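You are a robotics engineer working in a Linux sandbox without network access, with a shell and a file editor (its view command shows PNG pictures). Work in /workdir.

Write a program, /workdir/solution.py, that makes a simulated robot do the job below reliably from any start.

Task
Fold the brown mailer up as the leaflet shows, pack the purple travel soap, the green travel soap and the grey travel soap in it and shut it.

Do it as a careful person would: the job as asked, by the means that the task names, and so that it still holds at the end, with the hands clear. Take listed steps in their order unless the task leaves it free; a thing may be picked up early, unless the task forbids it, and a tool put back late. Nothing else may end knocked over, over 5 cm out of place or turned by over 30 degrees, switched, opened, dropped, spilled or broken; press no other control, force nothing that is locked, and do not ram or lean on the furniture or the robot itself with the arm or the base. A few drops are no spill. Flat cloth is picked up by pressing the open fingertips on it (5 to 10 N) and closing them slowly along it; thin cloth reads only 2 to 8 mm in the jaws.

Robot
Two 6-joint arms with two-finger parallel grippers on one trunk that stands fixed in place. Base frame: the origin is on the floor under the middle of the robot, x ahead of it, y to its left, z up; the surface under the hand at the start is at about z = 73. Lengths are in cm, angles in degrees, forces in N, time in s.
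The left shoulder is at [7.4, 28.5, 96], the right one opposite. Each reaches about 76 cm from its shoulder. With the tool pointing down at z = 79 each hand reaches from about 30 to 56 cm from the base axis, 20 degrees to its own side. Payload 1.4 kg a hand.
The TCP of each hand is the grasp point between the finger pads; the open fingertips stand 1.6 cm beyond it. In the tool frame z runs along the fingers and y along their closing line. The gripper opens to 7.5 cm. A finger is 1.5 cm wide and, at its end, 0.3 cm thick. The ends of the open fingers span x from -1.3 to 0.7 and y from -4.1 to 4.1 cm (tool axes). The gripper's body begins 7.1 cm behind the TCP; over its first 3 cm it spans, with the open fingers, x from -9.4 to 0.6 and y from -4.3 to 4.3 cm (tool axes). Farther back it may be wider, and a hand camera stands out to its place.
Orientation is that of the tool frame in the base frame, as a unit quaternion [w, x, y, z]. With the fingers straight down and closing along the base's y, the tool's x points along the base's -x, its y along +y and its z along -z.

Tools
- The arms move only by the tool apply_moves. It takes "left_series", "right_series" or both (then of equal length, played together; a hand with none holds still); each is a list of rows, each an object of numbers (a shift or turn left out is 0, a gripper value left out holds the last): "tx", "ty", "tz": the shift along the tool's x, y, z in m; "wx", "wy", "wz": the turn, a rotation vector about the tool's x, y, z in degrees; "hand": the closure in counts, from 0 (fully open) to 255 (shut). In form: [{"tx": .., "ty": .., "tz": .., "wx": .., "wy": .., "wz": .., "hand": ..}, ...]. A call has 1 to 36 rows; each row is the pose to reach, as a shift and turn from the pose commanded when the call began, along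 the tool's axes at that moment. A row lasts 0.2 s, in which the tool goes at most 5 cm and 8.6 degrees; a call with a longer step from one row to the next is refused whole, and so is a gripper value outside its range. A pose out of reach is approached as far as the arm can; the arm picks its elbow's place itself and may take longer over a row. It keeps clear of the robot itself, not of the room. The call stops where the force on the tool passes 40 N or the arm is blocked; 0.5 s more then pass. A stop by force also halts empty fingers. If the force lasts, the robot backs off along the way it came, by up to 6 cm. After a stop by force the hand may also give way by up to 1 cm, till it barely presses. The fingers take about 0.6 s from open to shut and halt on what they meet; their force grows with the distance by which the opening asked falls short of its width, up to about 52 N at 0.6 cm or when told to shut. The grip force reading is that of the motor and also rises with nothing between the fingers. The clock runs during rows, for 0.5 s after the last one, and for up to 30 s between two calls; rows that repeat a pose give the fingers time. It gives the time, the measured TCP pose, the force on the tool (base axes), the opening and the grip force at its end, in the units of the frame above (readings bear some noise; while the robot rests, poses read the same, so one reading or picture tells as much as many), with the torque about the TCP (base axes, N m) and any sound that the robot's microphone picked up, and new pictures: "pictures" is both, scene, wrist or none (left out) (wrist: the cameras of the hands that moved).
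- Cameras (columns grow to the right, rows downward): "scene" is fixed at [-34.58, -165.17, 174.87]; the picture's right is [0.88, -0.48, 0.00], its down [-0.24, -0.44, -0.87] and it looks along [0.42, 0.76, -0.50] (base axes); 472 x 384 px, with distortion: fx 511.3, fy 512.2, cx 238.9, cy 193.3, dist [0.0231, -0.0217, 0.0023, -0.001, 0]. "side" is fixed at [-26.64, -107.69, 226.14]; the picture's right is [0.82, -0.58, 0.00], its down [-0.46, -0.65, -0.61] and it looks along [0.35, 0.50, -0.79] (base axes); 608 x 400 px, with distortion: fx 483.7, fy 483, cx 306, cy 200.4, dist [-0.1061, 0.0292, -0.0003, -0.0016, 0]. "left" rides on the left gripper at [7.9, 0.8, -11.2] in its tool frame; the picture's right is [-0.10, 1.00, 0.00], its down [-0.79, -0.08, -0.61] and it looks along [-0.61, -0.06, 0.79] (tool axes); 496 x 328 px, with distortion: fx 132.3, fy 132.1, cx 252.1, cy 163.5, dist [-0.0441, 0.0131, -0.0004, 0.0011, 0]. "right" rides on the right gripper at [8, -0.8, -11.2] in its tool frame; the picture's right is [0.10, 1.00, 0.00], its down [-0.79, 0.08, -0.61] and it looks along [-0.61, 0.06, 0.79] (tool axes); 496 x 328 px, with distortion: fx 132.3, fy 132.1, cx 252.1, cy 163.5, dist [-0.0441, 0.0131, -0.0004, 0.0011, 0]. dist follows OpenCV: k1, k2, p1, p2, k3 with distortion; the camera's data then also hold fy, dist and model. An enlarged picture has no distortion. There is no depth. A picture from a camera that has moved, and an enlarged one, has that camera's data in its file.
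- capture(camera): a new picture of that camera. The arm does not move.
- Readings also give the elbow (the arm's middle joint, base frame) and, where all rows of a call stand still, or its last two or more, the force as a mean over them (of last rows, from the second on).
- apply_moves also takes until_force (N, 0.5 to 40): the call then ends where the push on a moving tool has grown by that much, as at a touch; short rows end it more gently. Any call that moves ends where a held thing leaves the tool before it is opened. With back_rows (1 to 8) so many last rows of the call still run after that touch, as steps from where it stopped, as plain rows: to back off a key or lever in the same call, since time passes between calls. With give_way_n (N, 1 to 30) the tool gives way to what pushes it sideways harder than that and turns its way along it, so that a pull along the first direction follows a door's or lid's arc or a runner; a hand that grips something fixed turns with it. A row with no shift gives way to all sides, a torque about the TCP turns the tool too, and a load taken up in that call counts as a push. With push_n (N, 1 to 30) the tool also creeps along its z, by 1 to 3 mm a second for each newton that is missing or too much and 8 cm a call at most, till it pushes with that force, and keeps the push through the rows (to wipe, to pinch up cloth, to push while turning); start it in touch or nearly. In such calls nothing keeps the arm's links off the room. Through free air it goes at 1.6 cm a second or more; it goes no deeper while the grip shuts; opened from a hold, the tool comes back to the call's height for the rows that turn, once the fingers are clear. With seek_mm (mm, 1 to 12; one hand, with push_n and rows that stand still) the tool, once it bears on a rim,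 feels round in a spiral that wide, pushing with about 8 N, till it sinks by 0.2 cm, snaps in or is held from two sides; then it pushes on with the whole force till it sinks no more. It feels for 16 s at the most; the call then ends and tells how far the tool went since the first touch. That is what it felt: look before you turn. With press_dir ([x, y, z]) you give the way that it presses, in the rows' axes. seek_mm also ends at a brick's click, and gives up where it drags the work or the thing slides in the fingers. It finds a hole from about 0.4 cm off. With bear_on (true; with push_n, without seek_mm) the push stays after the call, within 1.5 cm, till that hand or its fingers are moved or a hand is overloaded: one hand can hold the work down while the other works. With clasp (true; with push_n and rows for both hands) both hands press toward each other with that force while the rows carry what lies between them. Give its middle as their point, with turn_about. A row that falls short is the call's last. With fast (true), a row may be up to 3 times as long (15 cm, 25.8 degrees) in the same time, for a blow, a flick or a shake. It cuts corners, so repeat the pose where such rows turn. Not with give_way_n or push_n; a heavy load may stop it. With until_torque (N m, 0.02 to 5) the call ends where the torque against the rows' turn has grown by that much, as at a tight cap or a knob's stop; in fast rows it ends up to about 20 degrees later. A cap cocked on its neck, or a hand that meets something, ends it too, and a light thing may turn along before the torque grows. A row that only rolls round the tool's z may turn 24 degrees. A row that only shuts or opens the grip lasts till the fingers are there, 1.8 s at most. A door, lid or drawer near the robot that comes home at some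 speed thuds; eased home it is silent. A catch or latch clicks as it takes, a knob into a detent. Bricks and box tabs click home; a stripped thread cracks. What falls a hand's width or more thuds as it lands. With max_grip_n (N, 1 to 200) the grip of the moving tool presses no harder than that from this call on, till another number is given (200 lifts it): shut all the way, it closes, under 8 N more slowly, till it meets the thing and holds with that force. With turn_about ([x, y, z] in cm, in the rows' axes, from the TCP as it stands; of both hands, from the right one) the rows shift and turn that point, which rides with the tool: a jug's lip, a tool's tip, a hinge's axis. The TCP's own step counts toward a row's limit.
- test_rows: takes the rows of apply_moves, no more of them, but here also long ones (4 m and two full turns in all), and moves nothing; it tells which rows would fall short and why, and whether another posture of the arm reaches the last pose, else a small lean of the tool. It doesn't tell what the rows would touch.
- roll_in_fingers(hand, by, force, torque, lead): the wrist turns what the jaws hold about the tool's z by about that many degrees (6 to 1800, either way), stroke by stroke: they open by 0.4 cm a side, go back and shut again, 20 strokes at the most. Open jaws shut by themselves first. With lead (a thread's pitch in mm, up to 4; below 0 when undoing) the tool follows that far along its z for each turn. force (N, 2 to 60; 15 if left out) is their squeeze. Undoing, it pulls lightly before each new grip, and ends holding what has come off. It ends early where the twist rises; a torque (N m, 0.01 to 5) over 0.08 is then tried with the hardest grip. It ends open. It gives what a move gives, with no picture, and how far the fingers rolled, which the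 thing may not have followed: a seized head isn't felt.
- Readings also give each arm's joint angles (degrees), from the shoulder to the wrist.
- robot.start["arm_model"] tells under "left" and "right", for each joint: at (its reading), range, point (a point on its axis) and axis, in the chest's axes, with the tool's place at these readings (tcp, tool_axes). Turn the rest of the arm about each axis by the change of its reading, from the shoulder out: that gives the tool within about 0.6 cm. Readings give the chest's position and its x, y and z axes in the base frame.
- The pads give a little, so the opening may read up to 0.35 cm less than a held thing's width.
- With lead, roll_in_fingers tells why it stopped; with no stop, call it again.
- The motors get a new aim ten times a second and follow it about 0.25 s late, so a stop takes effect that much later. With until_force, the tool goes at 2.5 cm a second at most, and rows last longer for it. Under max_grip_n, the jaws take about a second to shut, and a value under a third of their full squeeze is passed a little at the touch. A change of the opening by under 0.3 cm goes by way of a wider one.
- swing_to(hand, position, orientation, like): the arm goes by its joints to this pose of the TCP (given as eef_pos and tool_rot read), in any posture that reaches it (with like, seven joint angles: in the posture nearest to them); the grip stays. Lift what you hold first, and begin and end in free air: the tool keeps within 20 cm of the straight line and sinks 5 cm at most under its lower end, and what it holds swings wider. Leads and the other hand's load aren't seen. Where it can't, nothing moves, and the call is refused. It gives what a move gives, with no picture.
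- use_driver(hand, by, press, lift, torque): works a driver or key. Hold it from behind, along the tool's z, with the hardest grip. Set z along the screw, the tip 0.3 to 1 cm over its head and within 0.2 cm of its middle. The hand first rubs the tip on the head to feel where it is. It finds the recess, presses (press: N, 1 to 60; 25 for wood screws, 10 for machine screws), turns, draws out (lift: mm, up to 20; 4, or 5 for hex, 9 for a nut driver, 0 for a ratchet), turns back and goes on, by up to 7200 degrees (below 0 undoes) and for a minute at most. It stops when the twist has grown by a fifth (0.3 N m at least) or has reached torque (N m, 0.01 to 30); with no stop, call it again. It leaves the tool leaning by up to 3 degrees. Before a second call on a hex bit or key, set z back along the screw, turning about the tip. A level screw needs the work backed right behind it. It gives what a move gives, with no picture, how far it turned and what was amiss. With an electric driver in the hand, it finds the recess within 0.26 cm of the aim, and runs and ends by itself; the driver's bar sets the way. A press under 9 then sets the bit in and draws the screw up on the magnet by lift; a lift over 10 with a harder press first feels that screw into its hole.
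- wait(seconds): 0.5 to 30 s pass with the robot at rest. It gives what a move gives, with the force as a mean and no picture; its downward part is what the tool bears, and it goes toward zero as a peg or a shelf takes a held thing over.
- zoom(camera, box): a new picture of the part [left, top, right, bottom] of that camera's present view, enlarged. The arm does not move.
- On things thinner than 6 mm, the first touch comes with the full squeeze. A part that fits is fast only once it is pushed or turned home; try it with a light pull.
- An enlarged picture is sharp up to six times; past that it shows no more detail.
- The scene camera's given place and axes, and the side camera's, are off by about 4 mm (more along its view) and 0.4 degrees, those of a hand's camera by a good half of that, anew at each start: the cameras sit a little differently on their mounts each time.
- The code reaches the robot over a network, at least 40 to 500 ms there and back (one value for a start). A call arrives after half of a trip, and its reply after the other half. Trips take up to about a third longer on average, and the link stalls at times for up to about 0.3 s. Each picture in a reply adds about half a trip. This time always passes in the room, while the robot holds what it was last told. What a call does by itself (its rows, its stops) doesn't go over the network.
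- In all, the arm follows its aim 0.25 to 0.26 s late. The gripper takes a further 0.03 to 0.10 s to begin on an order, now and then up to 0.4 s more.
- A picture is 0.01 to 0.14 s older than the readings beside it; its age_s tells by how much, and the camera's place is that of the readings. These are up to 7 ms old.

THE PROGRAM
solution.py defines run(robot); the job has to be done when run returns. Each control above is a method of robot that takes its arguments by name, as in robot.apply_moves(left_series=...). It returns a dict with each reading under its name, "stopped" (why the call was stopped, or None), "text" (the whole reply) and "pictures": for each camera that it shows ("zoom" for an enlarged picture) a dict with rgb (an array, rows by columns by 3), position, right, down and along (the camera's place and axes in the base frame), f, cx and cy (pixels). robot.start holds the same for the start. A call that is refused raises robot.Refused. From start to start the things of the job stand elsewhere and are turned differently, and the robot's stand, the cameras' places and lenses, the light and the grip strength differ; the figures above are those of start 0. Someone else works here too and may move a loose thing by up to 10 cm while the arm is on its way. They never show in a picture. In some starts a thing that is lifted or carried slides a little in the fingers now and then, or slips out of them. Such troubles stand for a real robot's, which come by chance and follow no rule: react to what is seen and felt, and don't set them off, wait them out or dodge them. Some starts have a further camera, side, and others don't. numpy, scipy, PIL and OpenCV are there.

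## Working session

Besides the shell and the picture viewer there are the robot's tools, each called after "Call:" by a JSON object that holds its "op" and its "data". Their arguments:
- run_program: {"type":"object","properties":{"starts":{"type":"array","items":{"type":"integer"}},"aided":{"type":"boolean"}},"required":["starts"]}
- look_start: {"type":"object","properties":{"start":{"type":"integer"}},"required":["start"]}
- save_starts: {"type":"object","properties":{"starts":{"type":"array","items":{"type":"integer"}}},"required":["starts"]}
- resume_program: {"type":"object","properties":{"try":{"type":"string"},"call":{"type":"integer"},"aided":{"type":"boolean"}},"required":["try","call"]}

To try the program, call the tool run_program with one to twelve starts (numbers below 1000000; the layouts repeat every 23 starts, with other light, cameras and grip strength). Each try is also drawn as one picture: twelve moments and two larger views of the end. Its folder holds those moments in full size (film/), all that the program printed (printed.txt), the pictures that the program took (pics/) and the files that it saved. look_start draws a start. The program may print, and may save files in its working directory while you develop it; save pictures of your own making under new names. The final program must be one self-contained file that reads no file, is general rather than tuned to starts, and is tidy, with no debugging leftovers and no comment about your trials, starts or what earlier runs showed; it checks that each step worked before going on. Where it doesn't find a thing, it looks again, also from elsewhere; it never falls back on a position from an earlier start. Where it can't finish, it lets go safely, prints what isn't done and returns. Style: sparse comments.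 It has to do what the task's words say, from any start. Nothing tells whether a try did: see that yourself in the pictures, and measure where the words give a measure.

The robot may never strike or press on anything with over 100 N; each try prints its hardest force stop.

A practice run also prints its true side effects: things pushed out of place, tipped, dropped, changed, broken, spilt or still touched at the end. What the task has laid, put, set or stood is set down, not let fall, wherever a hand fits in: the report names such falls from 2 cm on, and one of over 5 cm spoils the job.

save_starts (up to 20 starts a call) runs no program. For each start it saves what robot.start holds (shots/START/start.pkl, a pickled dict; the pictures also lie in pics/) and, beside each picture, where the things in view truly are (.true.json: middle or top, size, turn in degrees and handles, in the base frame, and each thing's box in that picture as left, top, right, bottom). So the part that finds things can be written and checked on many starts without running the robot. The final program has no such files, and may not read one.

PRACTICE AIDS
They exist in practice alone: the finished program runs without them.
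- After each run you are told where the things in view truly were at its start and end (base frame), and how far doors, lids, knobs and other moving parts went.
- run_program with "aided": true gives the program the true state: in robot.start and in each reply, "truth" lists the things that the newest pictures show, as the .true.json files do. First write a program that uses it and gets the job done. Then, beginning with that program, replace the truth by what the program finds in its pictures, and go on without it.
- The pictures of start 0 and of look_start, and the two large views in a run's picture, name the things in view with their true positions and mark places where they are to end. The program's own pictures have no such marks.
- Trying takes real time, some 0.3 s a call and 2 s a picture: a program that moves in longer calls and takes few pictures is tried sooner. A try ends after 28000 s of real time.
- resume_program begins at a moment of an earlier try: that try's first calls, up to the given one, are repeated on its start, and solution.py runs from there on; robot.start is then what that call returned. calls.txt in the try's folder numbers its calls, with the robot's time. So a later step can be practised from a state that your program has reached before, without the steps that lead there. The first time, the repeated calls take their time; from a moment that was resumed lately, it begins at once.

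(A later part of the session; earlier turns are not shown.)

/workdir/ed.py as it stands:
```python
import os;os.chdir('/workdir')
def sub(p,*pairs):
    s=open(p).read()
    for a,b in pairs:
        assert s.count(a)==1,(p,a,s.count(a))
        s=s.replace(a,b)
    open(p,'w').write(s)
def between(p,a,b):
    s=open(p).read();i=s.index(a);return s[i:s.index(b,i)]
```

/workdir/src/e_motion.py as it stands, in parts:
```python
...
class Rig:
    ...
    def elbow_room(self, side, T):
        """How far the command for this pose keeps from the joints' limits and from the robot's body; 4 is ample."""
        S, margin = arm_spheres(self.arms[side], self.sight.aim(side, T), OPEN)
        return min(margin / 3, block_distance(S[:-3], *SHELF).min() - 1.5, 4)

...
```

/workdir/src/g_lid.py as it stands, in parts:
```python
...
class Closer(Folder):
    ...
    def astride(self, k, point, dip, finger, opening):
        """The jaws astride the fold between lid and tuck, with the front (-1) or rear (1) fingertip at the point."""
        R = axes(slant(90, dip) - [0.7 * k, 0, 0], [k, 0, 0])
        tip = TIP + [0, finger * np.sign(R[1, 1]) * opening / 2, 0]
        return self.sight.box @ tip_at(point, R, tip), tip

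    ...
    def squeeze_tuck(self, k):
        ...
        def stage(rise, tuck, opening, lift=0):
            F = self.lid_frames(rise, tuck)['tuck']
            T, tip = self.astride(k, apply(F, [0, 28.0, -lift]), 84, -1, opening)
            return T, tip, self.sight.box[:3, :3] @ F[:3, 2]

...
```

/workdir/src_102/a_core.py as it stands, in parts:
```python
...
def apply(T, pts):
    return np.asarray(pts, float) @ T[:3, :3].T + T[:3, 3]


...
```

```bash
cd /workdir; python3 - <<'EOF'
from ed import *
sub('src/g_lid.py',
("""            T, tip = self.astride(k, apply(F, [0, 28.0, -lift]), 84, -1, opening)
""","""            for dip in range(84, 55, -4):
                T, tip = self.astride(k, apply(F, [0, 28.0, -lift]), dip, -1, opening)
                if self.elbow_room(side, T) > 1.5:
                    break
"""))
EOF
python3 dry2.py end 3 | tail -20
```

```text
3 t 629 cpu 18 AT [43.  6.] ; PRY (2.7, 0.6, 10) ; @press:114/bend/bend_front NEAR 0.7; DONE 315 629.4 
```

Call:
{"op": "run_program", "data": {"starts": [51,53,57,59,50,48,54,56,60,61], "aided": true}}

```text
start 51: the program ran to its end; ended at 1028 s after 592 calls; force stops 0; side effects: none; picture: runs/103_start51/film.png
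truly, at the start (base frame, cm): brown mailer middle [42.7, -13.4, 73.1], turned -103.0 degrees; travel soap middle [48.0, 31.2, 73.9], turned 173.0 degrees; brown mailer inside top [43.1, -13.5, 73.3], turned -103.0 degrees; travel soap middle [33.2, 17.8, 73.9], turned 83.0 degrees; travel soap middle [48.5, -58.7, 73.9], turned 58.0 degrees; brown mailer right wall top middle [38.5, -30.9, 73.1], turned to 0.0 degrees (shut 90.0, open 0.0); brown mailer right outer wall middle [39.4, -27.0, 73.1], turned to -0.0 degrees (shut 90.0, open 0.0); brown mailer right inner wall middle [37.6, -34.7, 73.1], turned to 0.0 degrees (shut 90.0, open 0.0); brown mailer right front ear middle [31.1, -23.3, 73.1], turned to -0.0 degrees (shut 90.0, open 0.0); brown mailer right back ear middle [48.5, -27.5, 73.1], turned to 0.0 degrees (shut 90.0, open 0.0); brown mailer front wall middle [33.9, -11.3, 73.1], turned to -0.0 degrees (shut 90.0, open 0.0); brown mailer left front ear middle [36.9, 0.8, 73.1], turned to -0.0 degrees (shut 90.0, open 0.0); brown mailer right lid wing middle [57.3, -29.1, 73.1], turned to 0.0 degrees (shut 90.0, open 0.0); brown mailer back wall middle [51.5, -15.5, 73.1], turned to -0.0 degrees (shut 90.0, open 0.0); brown mailer lid middle [60.1, -17.6, 73.1], turned to -0.0 degrees (shut 90.0, open 0.0); brown mailer left outer wall middle [46.0, 0.2, 73.1], turned to -0.0 degrees (shut 90.0, open 0.0)
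truly, at the end (base frame, cm): brown mailer middle [40.3, 0.0, 73.1], turned -91.0 degrees; travel soap middle [40.2, -0.5, 74.2], turned 89.0 degrees; brown mailer inside top [40.7, 0.0, 73.3], turned -91.0 degrees; travel soap middle [40.0, 0.2, 76.0], turned -91.0 degrees; travel soap middle [40.3, 0.2, 77.8], turned -92.0 degrees; brown mailer right wall top middle [40.2, -10.0, 80.5], turned to 89.1 degrees (shut 90.0, open 0.0); brown mailer left wall top middle [40.4, 10.1, 80.5], turned to 88.6 degrees (shut 90.0, open 0.0); brown mailer right front ear middle [37.1, -9.9, 76.7], turned to 89.5 degrees (shut 90.0, open 0.0); brown mailer right outer wall middle [40.2, -10.3, 76.8], turned to 89.6 degrees (shut 90.0, open 0.0); brown mailer right lid wing middle [40.4, -9.2, 77.5], turned to 89.2 degrees (shut 90.0, open 0.0); brown mailer right inner wall middle [40.2, -9.6, 76.9], turned to 90.3 degrees (shut 90.0, open 0.0); brown mailer left front ear middle [37.3, 10.1, 76.7], turned to 89.5 degrees (shut 90.0, open 0.0); brown mailer left outer wall middle [40.4, 10.4, 76.8], turned to 89.6 degrees (shut 90.0, open 0.0); brown mailer right back ear middle [43.1, -10.0, 76.6], turned to 89.5 degrees (shut 90.0, open 0.0); brown mailer left inner wall middle [40.4, 9.7, 76.9], turned to 90.8 degrees (shut 90.0, open 0.0); brown mailer left lid wing middle [40.7, 9.3, 77.5], turned to 89.2 degrees (shut 90.0, open 0.0)
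truly, parts that move: brown mailer right wall top turns from 90 (shut) to 0 (open) degrees: 0 at the start, -0.2 to 91.4 on the way, 89.1 at the end; brown mailer right outer wall turns from 90 (shut) to 0 (open) degrees: -0 at the start, -0 to 90.3 on the way, 89.6 at the end; brown mailer right inner wall turns from 90 (shut) to 0 (open) degrees: 0 at the start, -0.1 to 101.9 on the way, 90.3 at the end; brown mailer right front ear turns from 90 (shut) to 0 (open) degrees: -0 at the start, -17.7 to 150.4 on the way, 89.5 at the end; brown mailer right back ear turns from 90 (shut) to 0 (open) degrees: 0 at the start, -9.8 to 142.1 on the way, 89.5 at the end; brown mailer front wall turns from 90 (shut) to 0 (open) degrees: -0 at the start, -0 to 143 on the way, 88.2 at the end; brown mailer left front ear turns from 90 (shut) to 0 (open) degrees: -0 at the start, -17.7 to 166.2 on the way, 89.5 at the end; brown mailer right lid wing turns from 90 (shut) to 0 (open) degrees: 0 at the start, -1.5 to 168.2 on the way, 89.2 at the end

start 53: the program ran to its end; ended at 1015 s after 509 calls; force stops 0; side effects: none; picture: runs/103_start53/film.png
truly, at the start (base frame, cm): brown mailer middle [36.1, 13.6, 73.1], turned -116.0 degrees; travel soap middle [38.6, 44.9, 73.9], turned 48.0 degrees; brown mailer inside top [36.5, 13.5, 73.3], turned -116.0 degrees; travel soap middle [60.2, 44.7, 73.9], turned -12.0 degrees; travel soap middle [41.9, -21.0, 73.9], turned -179.0 degrees; brown mailer right outer wall middle [30.1, 1.0, 73.1], turned to -0.0 degrees (shut 90.0, open 0.0); brown mailer right wall top middle [28.4, -2.6, 73.1], turned to 0.0 degrees (shut 90.0, open 0.0); brown mailer right front ear middle [22.7, 6.3, 73.1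], turned to -0.0 degrees (shut 90.0, open 0.0); brown mailer right inner wall middle [26.7, -6.1, 73.1], turned to 0.0 degrees (shut 90.0, open 0.0); brown mailer right back ear middle [38.8, -1.4, 73.1], turned to 0.0 degrees (shut 90.0, open 0.0); brown mailer front wall middle [28.0, 17.5, 73.1], turned to -0.0 degrees (shut 90.0, open 0.0); brown mailer back wall middle [44.3, 9.7, 73.1], turned to -0.0 degrees (shut 90.0, open 0.0); brown mailer left front ear middle [33.4, 28.7, 73.1], turned to -0.0 degrees (shut 90.0, open 0.0); brown mailer right lid wing middle [47.1, -4.8, 73.1], turned to 0.0 degrees (shut 90.0, open 0.0); brown mailer left outer wall middle [42.2, 26.3, 73.1], turned to -0.0 degrees (shut 90.0, open 0.0); brown mailer left wall top middle [43.9, 29.9, 73.1], turned to 0.0 degrees (shut 90.0, open 0.0)
truly, at the end (base frame, cm): brown mailer middle [41.8, -0.5, 73.1], turned -92.0 degrees; travel soap middle [41.9, -0.8, 74.2], turned -92.0 degrees; brown mailer inside top [42.2, -0.6, 73.3], turned -92.0 degrees; travel soap middle [41.9, -1.2, 76.0], turned -90.0 degrees; travel soap middle [41.7, -0.1, 77.8], turned -93.0 degrees; brown mailer right wall top middle [41.5, -10.6, 80.5], turned to 89.7 degrees (shut 90.0, open 0.0); brown mailer left wall top middle [42.1, 9.5, 80.5], turned to 89.7 degrees (shut 90.0, open 0.0); brown mailer left front ear middle [39.1, 9.5, 76.7], turned to 89.5 degrees (shut 90.0, open 0.0); brown mailer right front ear middle [38.5, -10.5, 76.7], turned to 89.5 degrees (shut 90.0, open 0.0); brown mailer left outer wall middle [42.1, 9.8, 76.8], turned to 89.6 degrees (shut 90.0, open 0.0); brown mailer right outer wall middle [41.5, -10.9, 76.8], turned to 89.6 degrees (shut 90.0, open 0.0); brown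 mailer left inner wall middle [42.1, 9.1, 76.9], turned to 89.8 degrees (shut 90.0, open 0.0); brown mailer left lid wing middle [42.3, 8.7, 77.5], turned to 89.2 degrees (shut 90.0, open 0.0); brown mailer right lid wing middle [41.8, -9.6, 77.5], turned to 93.2 degrees (shut 90.0, open 0.0); brown mailer right back ear middle [44.5, -10.6, 76.6], turned to 89.5 degrees (shut 90.0, open 0.0); brown mailer left back ear middle [45.1, 9.4, 76.6], turned to 89.5 degrees (shut 90.0, open 0.0)
truly, parts that move: brown mailer right outer wall turns from 90 (shut) to 0 (open) degrees: -0 at the start, -0 to 90.3 on the way, 89.6 at the end; brown mailer right wall top turns from 90 (shut) to 0 (open) degrees: 0 at the start, 0 to 99.1 on the way, 89.7 at the end; brown mailer right front ear turns from 90 (shut) to 0 (open) degrees: -0 at the start, -14.7 to 161.5 on the way, 89.5 at the end; brown mailer right inner wall turns from 90 (shut) to 0 (open) degrees: 0 at the start, 0 to 108.7 on the way, 89.8 at the end; brown mailer right back ear turns from 90 (shut) to 0 (open) degrees: 0 at the start, -6.7 to 145.9 on the way, 89.5 at the end; brown mailer front wall turns from 90 (shut) to 0 (open) degrees: -0 at the start, -0 to 142.2 on the way, 89.1 at the end; brown mailer back wall turns from 90 (shut) to 0 (open) degrees: -0 at the start, -0.6 to 138.4 on the way, 91 at the end; brown mailer left front ear turns from 90 (shut) to 0 (open) degrees: -0 at the start, -14.7 to 162.2 on the way, 89.5 at the end

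start 57: the program ran to its end; ended at 1273 s after 791 calls; force stops 0; side effects: none; picture: runs/103_start57/film.png
truly, at the start (base frame, cm): brown mailer middle [36.6, -4.9, 73.1], turned -99.0 degrees; travel soap middle [27.0, 36.7, 73.9], turned -132.0 degrees; brown mailer inside top [37.0, -5.0, 73.3], turned -99.0 degrees; travel soap middle [49.3, 22.5, 73.9], turned -133.0 degrees; travel soap middle [40.0, -33.5, 73.9], turned -127.0 degrees; brown mailer front wall middle [27.7, -3.6, 73.1], turned to -0.0 degrees (shut 90.0, open 0.0); brown mailer right front ear middle [25.9, -15.8, 73.1], turned to -0.0 degrees (shut 90.0, open 0.0); brown mailer right outer wall middle [34.5, -18.8, 73.1], turned to -0.0 degrees (shut 90.0, open 0.0); brown mailer right wall top middle [33.9, -22.7, 73.1], turned to 0.0 degrees (shut 90.0, open 0.0); brown mailer back wall middle [45.6, -6.3, 73.1], turned to -0.0 degrees (shut 90.0, open 0.0); brown mailer right back ear middle [43.5, -18.5, 73.1], turned to 0.0 degrees (shut 90.0, open 0.0); brown mailer right inner wall middle [33.3, -26.6, 73.1], turned to 0.0 degrees (shut 90.0, open 0.0); brown mailer left front ear middle [29.7, 8.7, 73.1], turned to -0.0 degrees (shut 90.0, open 0.0); brown mailer left outer wall middle [38.8, 8.9, 73.1], turned to -0.0 degrees (shut 90.0, open 0.0); brown mailer left wall top middle [39.4, 12.8, 73.1], turned to 0.0 degrees (shut 90.0, open 0.0); brown mailer left inner wall middle [40.0, 16.7, 73.1], turned to 0.0 degrees (shut 90.0, open 0.0)
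truly, at the end (base frame, cm): brown mailer middle [40.5, -1.4, 73.1], turned -88.0 degrees; travel soap middle [27.1, 47.6, 73.9], turned -134.0 degrees; brown mailer inside top [40.9, -1.3, 73.3], turned -88.0 degrees; travel soap middle [56.5, 33.4, 73.9], turned -133.0 degrees; travel soap middle [40.4, -46.9, 73.9], turned -127.0 degrees; brown mailer right lid wing middle [47.8, -13.0, 85.5], turned to 0.1 degrees (shut 90.0, open 0.0); brown mailer right wall top middle [40.8, -11.4, 80.4], turned to 91.1 degrees (shut 90.0, open 0.0); brown mailer right front ear middle [37.8, -11.5, 76.7], turned to 89.5 degrees (shut 90.0, open 0.0); brown mailer right outer wall middle [40.8, -11.7, 76.8], turned to 89.6 degrees (shut 90.0, open 0.0); brown mailer left lid wing middle [47.2, 10.8, 85.5], turned to -0.3 degrees (shut 90.0, open 0.0); brown mailer right inner wall middle [40.8, -11.0, 76.8], turned to 88.4 degrees (shut 90.0, open 0.0); brown mailer left wall top middle [40.2, 8.7, 80.5], turned to 89.4 degrees (shut 90.0, open 0.0); brown mailer right back ear middle [44.0, -11.3, 76.8], turned to 89.5 degrees (shut 90.0, open 0.0); brown mailer left front ear middle [37.2, 8.6, 76.7], turned to 89.5 degrees (shut 90.0, open 0.0); brown mailer left outer wall middle [40.2, 9.0, 76.8], turned to 89.6 degrees (shut 90.0, open 0.0); brown mailer left inner wall middle [40.2, 8.3, 76.9], turned to 90.0 degrees (shut 90.0, open 0.0)
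truly, parts that move: brown mailer front wall turns from 90 (shut) to 0 (open) degrees: -0 at the start, -0 to 142.6 on the way, 89.5 at the end; brown mailer right front ear turns from 90 (shut) to 0 (open) degrees: -0 at the start, -16.5 to 150.3 on the way, 89.5 at the end; brown mailer right outer wall turns from 90 (shut) to 0 (open) degrees: -0 at the start, -0.1 to 90.3 on the way, 89.6 at the end; brown mailer right wall top turns from 90 (shut) to 0 (open) degrees: 0 at the start, 0 to 99.3 on the way, 91.1 at the end; brown mailer back wall turns from 90 (shut) to 0 (open) degrees: -0 at the start, -0.6 to 140.3 on the way, 87.5 at the end; brown mailer right back ear turns from 90 (shut) to 0 (open) degrees: 0 at the start, -10.6 to 143.5 on the way, 89.5 at the end; brown mailer right inner wall turns from 90 (shut) to 0 (open) degrees: 0 at the start, 0 to 107.1 on the way, 88.4 at the end; brown mailer left front ear turns from 90 (shut) to 0 (open) degrees: -0 at the start, -16.5 to 161.4 on the way, 89.5 at the end

start 59: the program ran to its end; ended at 917 s after 522 calls; force stops 0; side effects: none; picture: runs/103_start59/film.png
truly, at the start (base frame, cm): brown mailer middle [43.6, -9.1, 73.1], turned -125.0 degrees; travel soap middle [34.0, 43.9, 73.9], turned 54.0 degrees; brown mailer inside top [44.0, -9.3, 73.3], turned -125.0 degrees; travel soap middle [55.8, 27.7, 73.9], turned 133.0 degrees; travel soap middle [32.0, -37.5, 73.9], turned -107.0 degrees; brown mailer left front ear middle [43.5, 6.2, 73.2], turned to 0.0 degrees (shut 90.0, open 0.0); brown mailer front wall middle [36.3, -3.9, 73.1], turned to -0.0 degrees (shut 90.0, open 0.0); brown mailer right inner wall middle [31.0, -27.0, 73.1], turned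 to 0.0 degrees (shut 90.0, open 0.0); brown mailer right wall top middle [33.3, -23.8, 73.1], turned to 0.0 degrees (shut 90.0, open 0.0); brown mailer left outer wall middle [51.7, 2.3, 73.2], turned to 0.0 degrees (shut 90.0, open 0.0); brown mailer right lid wing middle [51.4, -29.1, 73.1], turned to 0.0 degrees (shut 90.0, open 0.0); brown mailer right back ear middle [43.8, -24.4, 73.1], turned to 0.0 degrees (shut 90.0, open 0.0); brown mailer left wall top middle [54.0, 5.6, 73.2], turned to 0.0 degrees (shut 90.0, open 0.0); brown mailer left inner wall middle [56.2, 8.8, 73.2], turned to 0.0 degrees (shut 90.0, open 0.0); brown mailer right outer wall middle [35.6, -20.6, 73.1], turned to 0.0 degrees (shut 90.0, open 0.0); brown mailer right front ear middle [29.2, -14.1, 73.2], turned to 0.0 degrees (shut 90.0, open 0.0)
truly, at the end (base frame, cm): brown mailer middle [42.9, -4.2, 73.1], turned -94.0 degrees; travel soap middle [43.0, -4.7, 74.2], turned -94.0 degrees; brown mailer inside top [43.3, -4.2, 73.3], turned -94.0 degrees; travel soap middle [43.2, -4.6, 76.0], turned 87.0 degrees; travel soap middle [38.8, -4.6, 75.8], turned 86.0 degrees; brown mailer right wall top middle [42.3, -14.2, 80.5], turned to 89.0 degrees (shut 90.0, open 0.0); brown mailer right front ear middle [39.2, -14.0, 76.7], turned to 89.5 degrees (shut 90.0, open 0.0); brown mailer right outer wall middle [42.2, -14.5, 76.8], turned to 89.6 degrees (shut 90.0, open 0.0); brown mailer right inner wall middle [42.3, -13.8, 76.9], turned to 90.4 degrees (shut 90.0, open 0.0); brown mailer right lid wing middle [42.5, -13.3, 77.5], turned to 91.1 degrees (shut 90.0, open 0.0); brown mailer right back ear middle [45.2, -14.4, 76.6], turned to 89.5 degrees (shut 90.0, open 0.0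); brown mailer left wall top middle [43.5, 5.8, 80.5], turned to 88.1 degrees (shut 90.0, open 0.0); brown mailer left front ear middle [40.5, 6.0, 76.7], turned to 89.5 degrees (shut 90.0, open 0.0); brown mailer lid middle [42.9, -4.2, 80.2], turned to 91.6 degrees (shut 90.0, open 0.0); brown mailer left outer wall middle [43.5, 6.1, 76.8], turned to 89.6 degrees (shut 90.0, open 0.0); brown mailer front wall middle [37.4, -3.8, 76.8], turned to 88.6 degrees (shut 90.0, open 0.0)
truly, parts that move: brown mailer left front ear turns from 90 (shut) to 0 (open) degrees: 0 at the start, -10.4 to 166.2 on the way, 89.5 at the end; brown mailer front wall turns from 90 (shut) to 0 (open) degrees: -0 at the start, -0 to 140.2 on the way, 88.6 at the end; brown mailer right inner wall turns from 90 (shut) to 0 (open) degrees: 0 at the start, 0 to 109.3 on the way, 90.4 at the end; brown mailer right wall top turns from 90 (shut) to 0 (open) degrees: 0 at the start, -0.1 to 99.5 on the way, 89 at the end; brown mailer left outer wall turns from 90 (shut) to 0 (open) degrees: 0 at the start, 0 to 90.3 on the way, 89.6 at the end; brown mailer right lid wing turns from 90 (shut) to 0 (open) degrees: 0 at the start, 0 to 170.5 on the way, 91.1 at the end; brown mailer right back ear turns from 90 (shut) to 0 (open) degrees: 0 at the start, -14.4 to 151.6 on the way, 89.5 at the end; brown mailer left wall top turns from 90 (shut) to 0 (open) degrees: 0 at the start, -0.1 to 90.6 on the way, 88.1 at the end

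start 50: the program ran to its end; ended at 882 s after 533 calls; force stops 0; side effects: none; picture: runs/103_start50/film.png
truly, at the start (base frame, cm): brown mailer middle [42.1, 16.4, 73.1], turned -100.0 degrees; travel soap middle [38.0, 44.9, 73.9], turned -6.0 degrees; brown mailer inside top [42.5, 16.4, 73.3], turned -100.0 degrees; travel soap middle [58.0, 42.5, 73.9], turned 116.0 degrees; travel soap middle [48.3, -30.1, 73.9], turned -9.0 degrees; brown mailer left front ear middle [35.6, 30.2, 73.1], turned to -0.0 degrees (shut 90.0, open 0.0); brown mailer right front ear middle [31.1, 5.8, 73.1], turned to -0.0 degrees (shut 90.0, open 0.0); brown mailer left outer wall middle [44.6, 30.2, 73.1], turned to -0.0 degrees (shut 90.0, open 0.0); brown mailer left wall top middle [45.3, 34.1, 73.1], turned to 0.0 degrees (shut 90.0, open 0.0); brown mailer left inner wall middle [46.0, 38.0, 73.1], turned to 0.0 degrees (shut 90.0, open 0.0); brown mailer right wall top middle [38.9, -1.3, 73.1], turned to 0.0 degrees (shut 90.0, open 0.0); brown mailer right outer wall middle [39.6, 2.7, 73.1], turned to -0.0 degrees (shut 90.0, open 0.0); brown mailer right inner wall middle [38.2, -5.1, 73.1], turned to 0.0 degrees (shut 90.0, open 0.0); brown mailer front wall middle [33.2, 18.1, 73.1], turned to -0.0 degrees (shut 90.0, open 0.0); brown mailer left back ear middle [53.1, 27.1, 73.1], turned to 0.0 degrees (shut 90.0, open 0.0); brown mailer right back ear middle [48.7, 2.7, 73.1], turned to 0.0 degrees (shut 90.0, open 0.0)
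truly, at the end (base frame, cm): brown mailer middle [40.2, -0.9, 73.1], turned -92.0 degrees; travel soap middle [40.3, -1.2, 74.2], turned -92.0 degrees; brown mailer inside top [40.6, -0.9, 73.3], turned -92.0 degrees; travel soap middle [40.1, -0.8, 76.0], turned 90.0 degrees; travel soap middle [39.9, -0.7, 77.8], turned 90.0 degrees; brown mailer right wall top middle [39.9, -10.9, 80.5], turned to 89.2 degrees (shut 90.0, open 0.0); brown mailer left wall top middle [40.4, 9.1, 80.5], turned to 90.0 degrees (shut 90.0, open 0.0); brown mailer right front ear middle [36.8, -10.8, 76.7], turned to 89.5 degrees (shut 90.0, open 0.0); brown mailer right outer wall middle [39.9, -11.2, 76.8], turned to 89.6 degrees (shut 90.0, open 0.0); brown mailer right inner wall middle [39.9, -10.5, 76.9], turned to 90.3 degrees (shut 90.0, open 0.0); brown mailer left front ear middle [37.3, 9.2, 76.7], turned to 89.5 degrees (shut 90.0, open 0.0); brown mailer right lid wing middle [40.1, -9.9, 77.5], turned to 93.2 degrees (shut 90.0, open 0.0); brown mailer left outer wall middle [40.4, 9.5, 76.8], turned to 89.6 degrees (shut 90.0, open 0.0); brown mailer right back ear middle [42.8, -11.0, 76.6], turned to 89.5 degrees (shut 90.0, open 0.0); brown mailer left inner wall middle [40.4, 8.7, 76.9], turned to 89.4 degrees (shut 90.0, open 0.0); brown mailer left lid wing middle [40.6, 8.3, 77.5], turned to 89.2 degrees (shut 90.0, open 0.0)
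truly, parts that move: brown mailer left front ear turns from 90 (shut) to 0 (open) degrees: -0 at the start, -15.5 to 161.5 on the way, 89.5 at the end; brown mailer right front ear turns from 90 (shut) to 0 (open) degrees: -0 at the start, -15.5 to 155.4 on the way, 89.5 at the end; brown mailer left outer wall turns from 90 (shut) to 0 (open) degrees: -0 at the start, -0 to 90.3 on the way, 89.6 at the end; brown mailer left wall top turns from 90 (shut) to 0 (open) degrees: 0 at the start, -0.1 to 91.5 on the way, 90 at the end; brown mailer left inner wall turns from 90 (shut) to 0 (open) degrees: 0 at the start, 0 to 111.5 on the way, 89.4 at the end; brown mailer right wall top turns from 90 (shut) to 0 (open) degrees: 0 at the start, 0 to 99.5 on the way, 89.2 at the end; brown mailer right outer wall turns from 90 (shut) to 0 (open) degrees: -0 at the start, -0 to 90.3 on the way, 89.6 at the end; brown mailer right inner wall turns from 90 (shut) to 0 (open) degrees: 0 at the start, 0 to 108.1 on the way, 90.3 at the end

start 48: the program ran to its end; ended at 1319 s after 794 calls; force stops 0; side effects: parcel on the floor; picture: runs/103_start48/film.png
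truly, at the start (base frame, cm): brown mailer middle [44.7, -3.4, 73.1], turned -68.0 degrees; travel soap middle [43.9, 37.7, 73.9], turned 100.0 degrees; brown mailer inside top [45.0, -3.3, 73.3], turned -68.0 degrees; travel soap middle [62.9, 32.3, 73.9], turned -14.0 degrees; travel soap middle [44.5, -38.7, 73.9], turned -51.0 degrees; brown mailer left inner wall middle [36.6, 17.0, 73.1], turned to 0.0 degrees (shut 90.0, open 0.0); brown mailer left wall top middle [38.0, 13.3, 73.1], turned to 0.0 degrees (shut 90.0, open 0.0); brown mailer front wall middle [36.3, -6.7, 73.1], turned to -0.0 degrees (shut 90.0, open 0.0); brown mailer left outer wall middle [39.5, 9.6, 73.1], turned to -0.0 degrees (shut 90.0, open 0.0); brown mailer left front ear middle [31.8, 4.8, 73.1], turned to -0.0 degrees (shut 90.0, open 0.0); brown mailer right front ear middle [41.0, -18.2, 73.1], turned to -0.0 degrees (shut 90.0, open 0.0); brown mailer left back ear middle [48.4, 11.4, 73.1], turned to 0.0 degrees (shut 90.0, open 0.0); brown mailer right outer wall middle [49.8, -16.4, 73.1], turned to -0.0 degrees (shut 90.0, open 0.0); brown mailer left lid wing middle [56.9, 14.3, 73.1], turned to 0.0 degrees (shut 90.0, open 0.0); brown mailer right wall top middle [51.3, -20.1, 73.1], turned to 0.0 degrees (shut 90.0, open 0.0); brown mailer back wall middle [53.1, 0.0, 73.1], turned to -0.0 degrees (shut 90.0, open 0.0)
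truly, at the end (base frame, cm): brown mailer middle [22.7, -26.3, 0.1], turned -121.0 degrees; travel soap middle [24.6, -22.8, 1.2], turned -122.0 degrees; brown mailer inside top [23.1, -26.5, 0.3], turned -121.0 degrees; travel soap middle [26.9, -24.0, 4.9], turned -31.0 degrees; travel soap middle [22.5, -20.5, 2.5], turned 59.0 degrees
truly, parts that move: brown mailer left inner wall turns from 90 (shut) to 0 (open) degrees: 0 at the start, -0.1 to 115.9 on the way, 90.3 at the end; brown mailer left wall top turns from 90 (shut) to 0 (open) degrees: 0 at the start, 0 to 90.5 on the way, 89 at the end; brown mailer front wall turns from 90 (shut) to 0 (open) degrees: -0 at the start, -0 to 142.9 on the way, 90.3 at the end; brown mailer left outer wall turns from 90 (shut) to 0 (open) degrees: -0 at the start, -0.1 to 90.3 on the way, 89.6 at the end; brown mailer left front ear turns from 90 (shut) to 0 (open) degrees: -0 at the start, -17.3 to 157.3 on the way, 89.5 at the end; brown mailer right front ear turns from 90 (shut) to 0 (open) degrees: -0 at the start, -17.3 to 155.9 on the way, 89.5 at the end; brown mailer left back ear turns from 90 (shut) to 0 (open) degrees: 0 at the start, -10.1 to 146.4 on the way, 89.5 at the end; brown mailer right outer wall turns from 90 (shut) to 0 (open) degrees: -0 at the start, -0 to 90.3 on the way, 89.6 at the end

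start 54: the program ran to its end; ended at 1005 s after 538 calls; force stops 1, the hardest at 40 N; side effects: none; picture: runs/103_start54/film.png
truly, at the start (base frame, cm): brown mailer middle [39.2, 22.5, 73.1], turned 149.0 degrees; travel soap middle [34.0, 54.7, 73.9], turned 35.0 degrees; brown mailer inside top [39.0, 22.1, 73.3], turned 149.0 degrees; travel soap middle [61.8, 48.5, 73.9], turned 179.0 degrees; travel soap middle [52.6, -21.4, 73.9], turned -73.0 degrees; brown mailer tuck flap middle [25.7, -0.3, 73.1], turned to -0.0 degrees (shut 90.0, open 0.0); brown mailer lid middle [30.0, 7.1, 73.1], turned to -0.0 degrees (shut 90.0, open 0.0); brown mailer left lid wing middle [40.3, 1.0, 73.1], turned to 0.0 degrees (shut 90.0, open 0.0); brown mailer right lid wing middle [19.8, 13.2, 73.1], turned to 0.0 degrees (shut 90.0, open 0.0); brown mailer right wall top middle [23.7, 31.7, 73.1], turned to -0.0 degrees (shut 90.0, open 0.0); brown mailer right outer wall middle [27.2, 29.6, 73.1], turned to -0.0 degrees (shut 90.0, open 0.0); brown mailer back wall middle [34.6, 14.7, 73.1], turned to -0.0 degrees (shut 90.0, open 0.0); brown mailer right inner wall middle [20.4, 33.7, 73.1], turned to -0.0 degrees (shut 90.0, open 0.0); brown mailer right back ear middle [24.0, 21.2, 73.1], turned to 0.0 degrees (shut 90.0, open 0.0); brown mailer right front ear middle [33.1, 36.5, 73.1], turned to -0.0 degrees (shut 90.0, open 0.0); brown mailer left back ear middle [45.3, 8.5, 73.1], turned to 0.0 degrees (shut 90.0, open 0.0)
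truly, at the end (base frame, cm): brown mailer middle [40.4, -5.1, 73.1], turned -97.0 degrees; travel soap middle [40.8, -5.1, 74.2], turned -95.0 degrees; brown mailer inside top [40.8, -5.2, 73.3], turned -97.0 degrees; travel soap middle [40.7, -5.5, 76.0], turned 85.0 degrees; travel soap middle [36.3, -5.9, 75.8], turned 82.0 degrees; brown mailer right wall top middle [39.3, -15.1, 80.5], turned to 88.9 degrees (shut 90.0, open 0.0); brown mailer right front ear middle [36.2, -14.7, 76.7], turned to 89.5 degrees (shut 90.0, open 0.0); brown mailer right outer wall middle [39.2, -15.4, 76.8], turned to 89.6 degrees (shut 90.0, open 0.0); brown mailer right lid wing middle [39.6, -14.3, 77.5], turned to 89.7 degrees (shut 90.0, open 0.0); brown mailer right inner wall middle [39.3, -14.7, 76.9], turned to 90.5 degrees (shut 90.0, open 0.0); brown mailer right back ear middle [42.2, -15.4, 76.6], turned to 89.5 degrees (shut 90.0, open 0.0); brown mailer left wall top middle [41.5, 4.8, 80.5], turned to 89.3 degrees (shut 90.0, open 0.0); brown mailer lid middle [40.4, -5.1, 80.2], turned to 91.6 degrees (shut 90.0, open 0.0); brown mailer left front ear middle [38.5, 5.2, 76.7], turned to 89.5 degrees (shut 90.0, open 0.0); brown mailer front wall middle [35.0, -4.5, 76.8], turned to 89.2 degrees (shut 90.0, open 0.0); brown mailer tuck flap middle [35.3, -4.5, 76.7], turned to 88.0 degrees (shut 90.0, open 0.0)
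truly, parts that move: brown mailer tuck flap turns from 90 (shut) to 0 (open) degrees: -0 at the start, -4.8 to 130.1 on the way, 88 at the end; brown mailer lid turns from 90 (shut) to 0 (open) degrees: -0 at the start, -24.9 to 91.7 on the way, 91.6 at the end; brown mailer left lid wing turns from 90 (shut) to 0 (open) degrees: 0 at the start, 0 to 171.1 on the way, 89.2 at the end; brown mailer right lid wing turns from 90 (shut) to 0 (open) degrees: 0 at the start, 0 to 166.8 on the way, 89.7 at the end; brown mailer right wall top turns from 90 (shut) to 0 (open) degrees: -0 at the start, -0.1 to 99.4 on the way, 88.9 at the end; brown mailer right outer wall turns from 90 (shut) to 0 (open) degrees: -0 at the start, -0 to 90.3 on the way, 89.6 at the end; brown mailer back wall turns from 90 (shut) to 0 (open) degrees: -0 at the start, -0.6 to 140.1 on the way, 90.9 at the end; brown mailer right inner wall turns from 90 (shut) to 0 (open) degrees: -0 at the start, -0.1 to 110.7 on the way, 90.5 at the end

start 56: the program ran to its end; ended at 1135 s after 542 calls; force stops 0; side effects: none; picture: runs/103_start56/film.png
truly, at the start (base frame, cm): brown mailer middle [42.0, 1.1, 73.1], turned -69.0 degrees; travel soap middle [35.5, 47.1, 73.9], turned 136.0 degrees; brown mailer inside top [42.3, 1.2, 73.3], turned -69.0 degrees; travel soap middle [58.5, 30.3, 73.9], turned -112.0 degrees; travel soap middle [62.6, -20.3, 73.9], turned 94.0 degrees; brown mailer front wall middle [33.5, -2.2, 73.1], turned to -0.0 degrees (shut 90.0, open 0.0); brown mailer right front ear middle [38.1, -13.7, 73.1], turned to -0.0 degrees (shut 90.0, open 0.0); brown mailer right outer wall middle [47.0, -12.0, 73.1], turned to -0.0 degrees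 (shut 90.0, open 0.0); brown mailer left front ear middle [29.2, 9.4, 73.1], turned to -0.0 degrees (shut 90.0, open 0.0); brown mailer right wall top middle [48.5, -15.7, 73.1], turned to 0.0 degrees (shut 90.0, open 0.0); brown mailer right inner wall middle [49.9, -19.4, 73.1], turned to 0.0 degrees (shut 90.0, open 0.0); brown mailer back wall middle [50.4, 4.3, 73.1], turned to -0.0 degrees (shut 90.0, open 0.0); brown mailer left outer wall middle [36.9, 14.1, 73.1], turned to -0.0 degrees (shut 90.0, open 0.0); brown mailer right back ear middle [54.7, -7.3, 73.1], turned to 0.0 degrees (shut 90.0, open 0.0); brown mailer left wall top middle [35.5, 17.8, 73.1], turned to 0.0 degrees (shut 90.0, open 0.0); brown mailer left back ear middle [45.8, 15.8, 73.1], turned to 0.0 degrees (shut 90.0, open 0.0)
truly, at the end (base frame, cm): brown mailer middle [39.8, -0.9, 73.1], turned -92.0 degrees; travel soap middle [40.2, -1.1, 74.2], turned 89.0 degrees; brown mailer inside top [40.2, -0.9, 73.3], turned -92.0 degrees; travel soap middle [40.0, -1.1, 76.0], turned 90.0 degrees; travel soap middle [39.6, -1.2, 77.8], turned -93.0 degrees; brown mailer right wall top middle [39.4, -10.9, 80.5], turned to 89.4 degrees (shut 90.0, open 0.0); brown mailer left wall top middle [40.2, 9.1, 80.5], turned to 88.5 degrees (shut 90.0, open 0.0); brown mailer right front ear middle [36.4, -10.8, 76.7], turned to 89.5 degrees (shut 90.0, open 0.0); brown mailer right outer wall middle [39.4, -11.3, 76.8], turned to 89.6 degrees (shut 90.0, open 0.0); brown mailer left front ear middle [37.1, 9.2, 76.7], turned to 89.5 degrees (shut 90.0, open 0.0); brown mailer right inner wall middle [39.5, -10.6, 76.9], turned to 90.1 degrees (shut 90.0, open 0.0); brown mailer right lid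 wing middle [39.7, -10.1, 77.5], turned to 91.0 degrees (shut 90.0, open 0.0); brown mailer left outer wall middle [40.2, 9.4, 76.8], turned to 89.6 degrees (shut 90.0, open 0.0); brown mailer right back ear middle [42.4, -11.0, 76.6], turned to 89.5 degrees (shut 90.0, open 0.0); brown mailer left inner wall middle [40.2, 8.7, 76.9], turned to 91.0 degrees (shut 90.0, open 0.0); brown mailer left lid wing middle [40.4, 8.3, 77.5], turned to 89.2 degrees (shut 90.0, open 0.0)
truly, parts that move: brown mailer front wall turns from 90 (shut) to 0 (open) degrees: -0 at the start, -0 to 144.9 on the way, 88.7 at the end; brown mailer right front ear turns from 90 (shut) to 0 (open) degrees: -0 at the start, -22.8 to 152.1 on the way, 89.5 at the end; brown mailer right outer wall turns from 90 (shut) to 0 (open) degrees: -0 at the start, -0 to 90.3 on the way, 89.6 at the end; brown mailer left front ear turns from 90 (shut) to 0 (open) degrees: -0 at the start, -22.8 to 154.8 on the way, 89.5 at the end; brown mailer right wall top turns from 90 (shut) to 0 (open) degrees: 0 at the start, 0 to 99.4 on the way, 89.4 at the end; brown mailer right inner wall turns from 90 (shut) to 0 (open) degrees: 0 at the start, -0.1 to 107.7 on the way, 90.1 at the end; brown mailer back wall turns from 90 (shut) to 0 (open) degrees: -0 at the start, -0.5 to 141.4 on the way, 91 at the end; brown mailer left outer wall turns from 90 (shut) to 0 (open) degrees: -0 at the start, -0 to 90.3 on the way, 89.6 at the end

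start 60: the program ran to its end; ended at 1021 s after 528 calls; force stops 0; side effects: none; picture: runs/103_start60/film.png
truly, at the start (base frame, cm): brown mailer middle [46.9, -2.9, 73.1], turned -85.0 degrees; travel soap middle [42.4, 25.9, 73.9], turned 11.0 degrees; brown mailer inside top [47.3, -2.8, 73.3], turned -85.0 degrees; travel soap middle [54.5, 37.3, 73.9], turned 102.0 degrees; travel soap middle [49.8, -45.8, 73.9], turned -98.0 degrees; brown mailer right front ear middle [39.1, -16.0, 73.1], turned to -0.0 degrees (shut 90.0, open 0.0); brown mailer front wall middle [37.9, -3.7, 73.1], turned to -0.0 degrees (shut 90.0, open 0.0); brown mailer right outer wall middle [48.1, -16.8, 73.1], turned to -0.0 degrees (shut 90.0, open 0.0); brown mailer left front ear middle [36.9, 8.7, 73.1], turned to -0.0 degrees (shut 90.0, open 0.0); brown mailer right wall top middle [48.5, -20.8, 73.1], turned to 0.0 degrees (shut 90.0, open 0.0); brown mailer right inner wall middle [48.8, -24.7, 73.1], turned to 0.0 degrees (shut 90.0, open 0.0); brown mailer left wall top middle [45.2, 15.0, 73.1], turned to 0.0 degrees (shut 90.0, open 0.0); brown mailer left outer wall middle [45.6, 11.1, 73.1], turned to -0.0 degrees (shut 90.0, open 0.0); brown mailer left inner wall middle [44.9, 18.9, 73.1], turned to 0.0 degrees (shut 90.0, open 0.0); brown mailer right back ear middle [56.8, -14.4, 73.1], turned to 0.0 degrees (shut 90.0, open 0.0); brown mailer back wall middle [55.9, -2.1, 73.1], turned to -0.0 degrees (shut 90.0, open 0.0)
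truly, at the end (base frame, cm): brown mailer middle [41.4, -0.4, 73.1], turned -92.0 degrees; travel soap middle [41.1, -0.8, 76.0], turned -91.0 degrees; brown mailer inside top [41.8, -0.4, 73.3], turned -92.0 degrees; travel soap middle [41.2, -0.7, 74.2], turned -90.0 degrees; travel soap middle [40.9, -0.2, 77.8], turned 89.0 degrees; brown mailer right wall top middle [41.1, -10.4, 80.4], turned to 90.5 degrees (shut 90.0, open 0.0); brown mailer left wall top middle [41.7, 9.6, 80.5], turned to 89.5 degrees (shut 90.0, open 0.0); brown mailer right front ear middle [38.0, -10.3, 76.7], turned to 89.5 degrees (shut 90.0, open 0.0); brown mailer right outer wall middle [41.1, -10.7, 76.8], turned to 89.6 degrees (shut 90.0, open 0.0); brown mailer left front ear middle [38.6, 9.7, 76.7], turned to 89.5 degrees (shut 90.0, open 0.0); brown mailer right inner wall middle [41.1, -10.0, 76.9], turned to 88.9 degrees (shut 90.0, open 0.0); brown mailer left outer wall middle [41.7, 10.0, 76.8], turned to 89.6 degrees (shut 90.0, open 0.0); brown mailer right lid wing middle [41.4, -9.4, 77.5], turned to 93.3 degrees (shut 90.0, open 0.0); brown mailer left inner wall middle [41.7, 9.2, 76.9], turned to 89.9 degrees (shut 90.0, open 0.0); brown mailer left lid wing middle [41.9, 8.8, 77.5], turned to 89.2 degrees (shut 90.0, open 0.0); brown mailer right back ear middle [44.0, -10.5, 76.6], turned to 89.5 degrees (shut 90.0, open 0.0)
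truly, parts that move: brown mailer right front ear turns from 90 (shut) to 0 (open) degrees: -0 at the start, -20.4 to 153 on the way, 89.5 at the end; brown mailer front wall turns from 90 (shut) to 0 (open) degrees: -0 at the start, -0 to 144 on the way, 87.9 at the end; brown mailer right outer wall turns from 90 (shut) to 0 (open) degrees: -0 at the start, -0 to 90.3 on the way, 89.6 at the end; brown mailer left front ear turns from 90 (shut) to 0 (open) degrees: -0 at the start, -20.4 to 155.6 on the way, 89.5 at the end; brown mailer right wall top turns from 90 (shut) to 0 (open) degrees: 0 at the start, -0.1 to 99.3 on the way, 90.5 at the end; brown mailer right inner wall turns from 90 (shut) to 0 (open) degrees: 0 at the start, -0.1 to 100.3 on the way, 88.9 at the end; brown mailer left wall top turns from 90 (shut) to 0 (open) degrees: 0 at the start, 0 to 91.3 on the way, 89.5 at the end; brown mailer left outer wall turns from 90 (shut) to 0 (open) degrees: -0 at the start, -0 to 90.3 on the way, 89.6 at the end

start 61: the program ran to its end; ended at 965 s after 566 calls; force stops 0; side effects: none; picture: runs/103_start61/film.png
truly, at the start (base frame, cm): brown mailer middle [46.5, 14.8, 73.1], turned -125.0 degrees; travel soap middle [34.0, 35.4, 73.9], turned 109.0 degrees; brown mailer inside top [46.8, 14.5, 73.3], turned -125.0 degrees; travel soap middle [52.8, 43.6, 73.9], turned 165.0 degrees; travel soap middle [57.6, -22.9, 73.9], turned -29.0 degrees; brown mailer right inner wall middle [33.8, -3.1, 73.1], turned to 0.0 degrees (shut 90.0, open 0.0); brown mailer right wall top middle [36.1, 0.1, 73.1], turned to 0.0 degrees (shut 90.0, open 0.0); brown mailer right outer wall middle [38.4, 3.3, 73.1], turned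 to -0.0 degrees (shut 90.0, open 0.0); brown mailer right front ear middle [32.0, 9.8, 73.1], turned to -0.0 degrees (shut 90.0, open 0.0); brown mailer right back ear middle [46.6, -0.5, 73.1], turned to 0.0 degrees (shut 90.0, open 0.0); brown mailer front wall middle [39.1, 20.0, 73.1], turned to -0.0 degrees (shut 90.0, open 0.0); brown mailer left front ear middle [46.3, 30.0, 73.1], turned to -0.0 degrees (shut 90.0, open 0.0); brown mailer right lid wing middle [54.2, -5.3, 73.1], turned to 0.0 degrees (shut 90.0, open 0.0); brown mailer back wall middle [53.9, 9.5, 73.1], turned to -0.0 degrees (shut 90.0, open 0.0); brown mailer left outer wall middle [54.5, 26.2, 73.1], turned to -0.0 degrees (shut 90.0, open 0.0); brown mailer left wall top middle [56.8, 29.5, 73.1], turned to 0.0 degrees (shut 90.0, open 0.0)
truly, at the end (base frame, cm): brown mailer middle [42.3, -5.1, 73.1], turned -97.0 degrees; travel soap middle [42.6, -5.1, 74.2], turned -98.0 degrees; brown mailer inside top [42.7, -5.1, 73.3], turned -97.0 degrees; travel soap middle [42.6, -5.4, 76.0], turned 84.0 degrees; travel soap middle [38.4, -4.0, 75.8], turned 83.0 degrees; brown mailer right wall top middle [41.2, -15.0, 80.4], turned to 90.8 degrees (shut 90.0, open 0.0); brown mailer right front ear middle [38.1, -14.6, 76.7], turned to 89.5 degrees (shut 90.0, open 0.0); brown mailer right outer wall middle [41.1, -15.3, 76.8], turned to 89.6 degrees (shut 90.0, open 0.0); brown mailer right lid wing middle [41.5, -14.2, 77.5], turned to 91.2 degrees (shut 90.0, open 0.0); brown mailer right inner wall middle [41.2, -14.6, 76.8], turned to 88.6 degrees (shut 90.0, open 0.0); brown mailer right back ear middle [44.1, -15.3, 76.6], turned to 89.5 degrees (shut 90.0, open 0.0); brown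 mailer lid middle [42.4, -5.1, 80.2], turned to 91.6 degrees (shut 90.0, open 0.0); brown mailer left wall top middle [43.5, 4.9, 80.5], turned to 88.6 degrees (shut 90.0, open 0.0); brown mailer left front ear middle [40.4, 5.3, 76.7], turned to 89.5 degrees (shut 90.0, open 0.0); brown mailer front wall middle [36.9, -4.4, 76.8], turned to 88.3 degrees (shut 90.0, open 0.0); brown mailer tuck flap middle [37.2, -4.5, 76.7], turned to 88.0 degrees (shut 90.0, open 0.0)
truly, parts that move: brown mailer right inner wall turns from 90 (shut) to 0 (open) degrees: 0 at the start, -0.1 to 104.8 on the way, 88.6 at the end; brown mailer right wall top turns from 90 (shut) to 0 (open) degrees: 0 at the start, -0.1 to 99.4 on the way, 90.8 at the end; brown mailer right outer wall turns from 90 (shut) to 0 (open) degrees: -0 at the start, -0 to 90.3 on the way, 89.6 at the end; brown mailer right front ear turns from 90 (shut) to 0 (open) degrees: -0 at the start, -26.1 to 154.7 on the way, 89.5 at the end; brown mailer right back ear turns from 90 (shut) to 0 (open) degrees: 0 at the start, -10.3 to 148.4 on the way, 89.5 at the end; brown mailer front wall turns from 90 (shut) to 0 (open) degrees: -0 at the start, -0 to 146.1 on the way, 88.3 at the end; brown mailer left front ear turns from 90 (shut) to 0 (open) degrees: -0 at the start, -26.1 to 163.2 on the way, 89.5 at the end; brown mailer right lid wing turns from 90 (shut) to 0 (open) degrees: 0 at the start, 0 to 170.3 on the way, 91.2 at the end
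```

```bash
cd /workdir; for d in runs/103_start*; do echo $d $(stat -c '%y' $d/survey.pkl $d/log.txt | cut -c12-19); grep -E 'TROUBLE|GIVEN|DONE' $d/log.txt | cut -c1-220; done
```

```text
runs/103_start48 05:54:59 06:22:32
TROUBLE lock_sides 478 Trouble('the left wall did not lock') ['lock_sides', 'lock_left']
TROUBLE fold_tuck 743 Trouble('the mailer does not look as it should') ['fold_tuck', 'insist', 'measure', 'look2', 'look', 'look']
TROUBLE fold_tuck 759 Trouble('the mailer does not look as it should') ['recover', 'measure', 'look2', 'look', 'look']
TROUBLE fold_tuck 773 Trouble('the mailer does not look as it should') ['recover', 'measure', 'look2', 'look', 'look']
TROUBLE fold_tuck 787 Trouble('the mailer does not look as it should') ['recover', 'measure', 'look2', 'look', 'look']
GIVEN UP Trouble('the mailer does not look as it should')
runs/103_start50 05:55:49 06:15:22
DONE 533 880.0
runs/103_start51 05:56:37 06:18:08
DONE 592 1025.1
runs/103_start53 05:55:40 06:16:39
DONE 509 1010.6
runs/103_start54 05:54:59 06:16:39
DONE 538 1000.9
runs/103_start56 05:55:48 06:18:03
DONE 542 1130.7
runs/103_start57 05:56:36 06:18:56
TROUBLE pack_soaps 464 Trouble('the soaps could not be packed') ['pack_soaps']
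TROUBLE pack_soaps 564 Trouble('the soaps could not be packed') ['pack_soaps']
TROUBLE pack_soaps 673 Trouble('the soaps could not be packed') ['pack_soaps']
TROUBLE pack_soaps 784 Trouble('the soaps could not be packed') ['pack_soaps']
GIVEN UP Trouble('the soaps could not be packed')
runs/103_start59 05:55:46 06:15:47
DONE 522 914.1
runs/103_start60 05:54:59 06:16:54
DONE 528 1017.0
runs/103_start61 05:55:00 06:16:22
DONE 566 962.2
```

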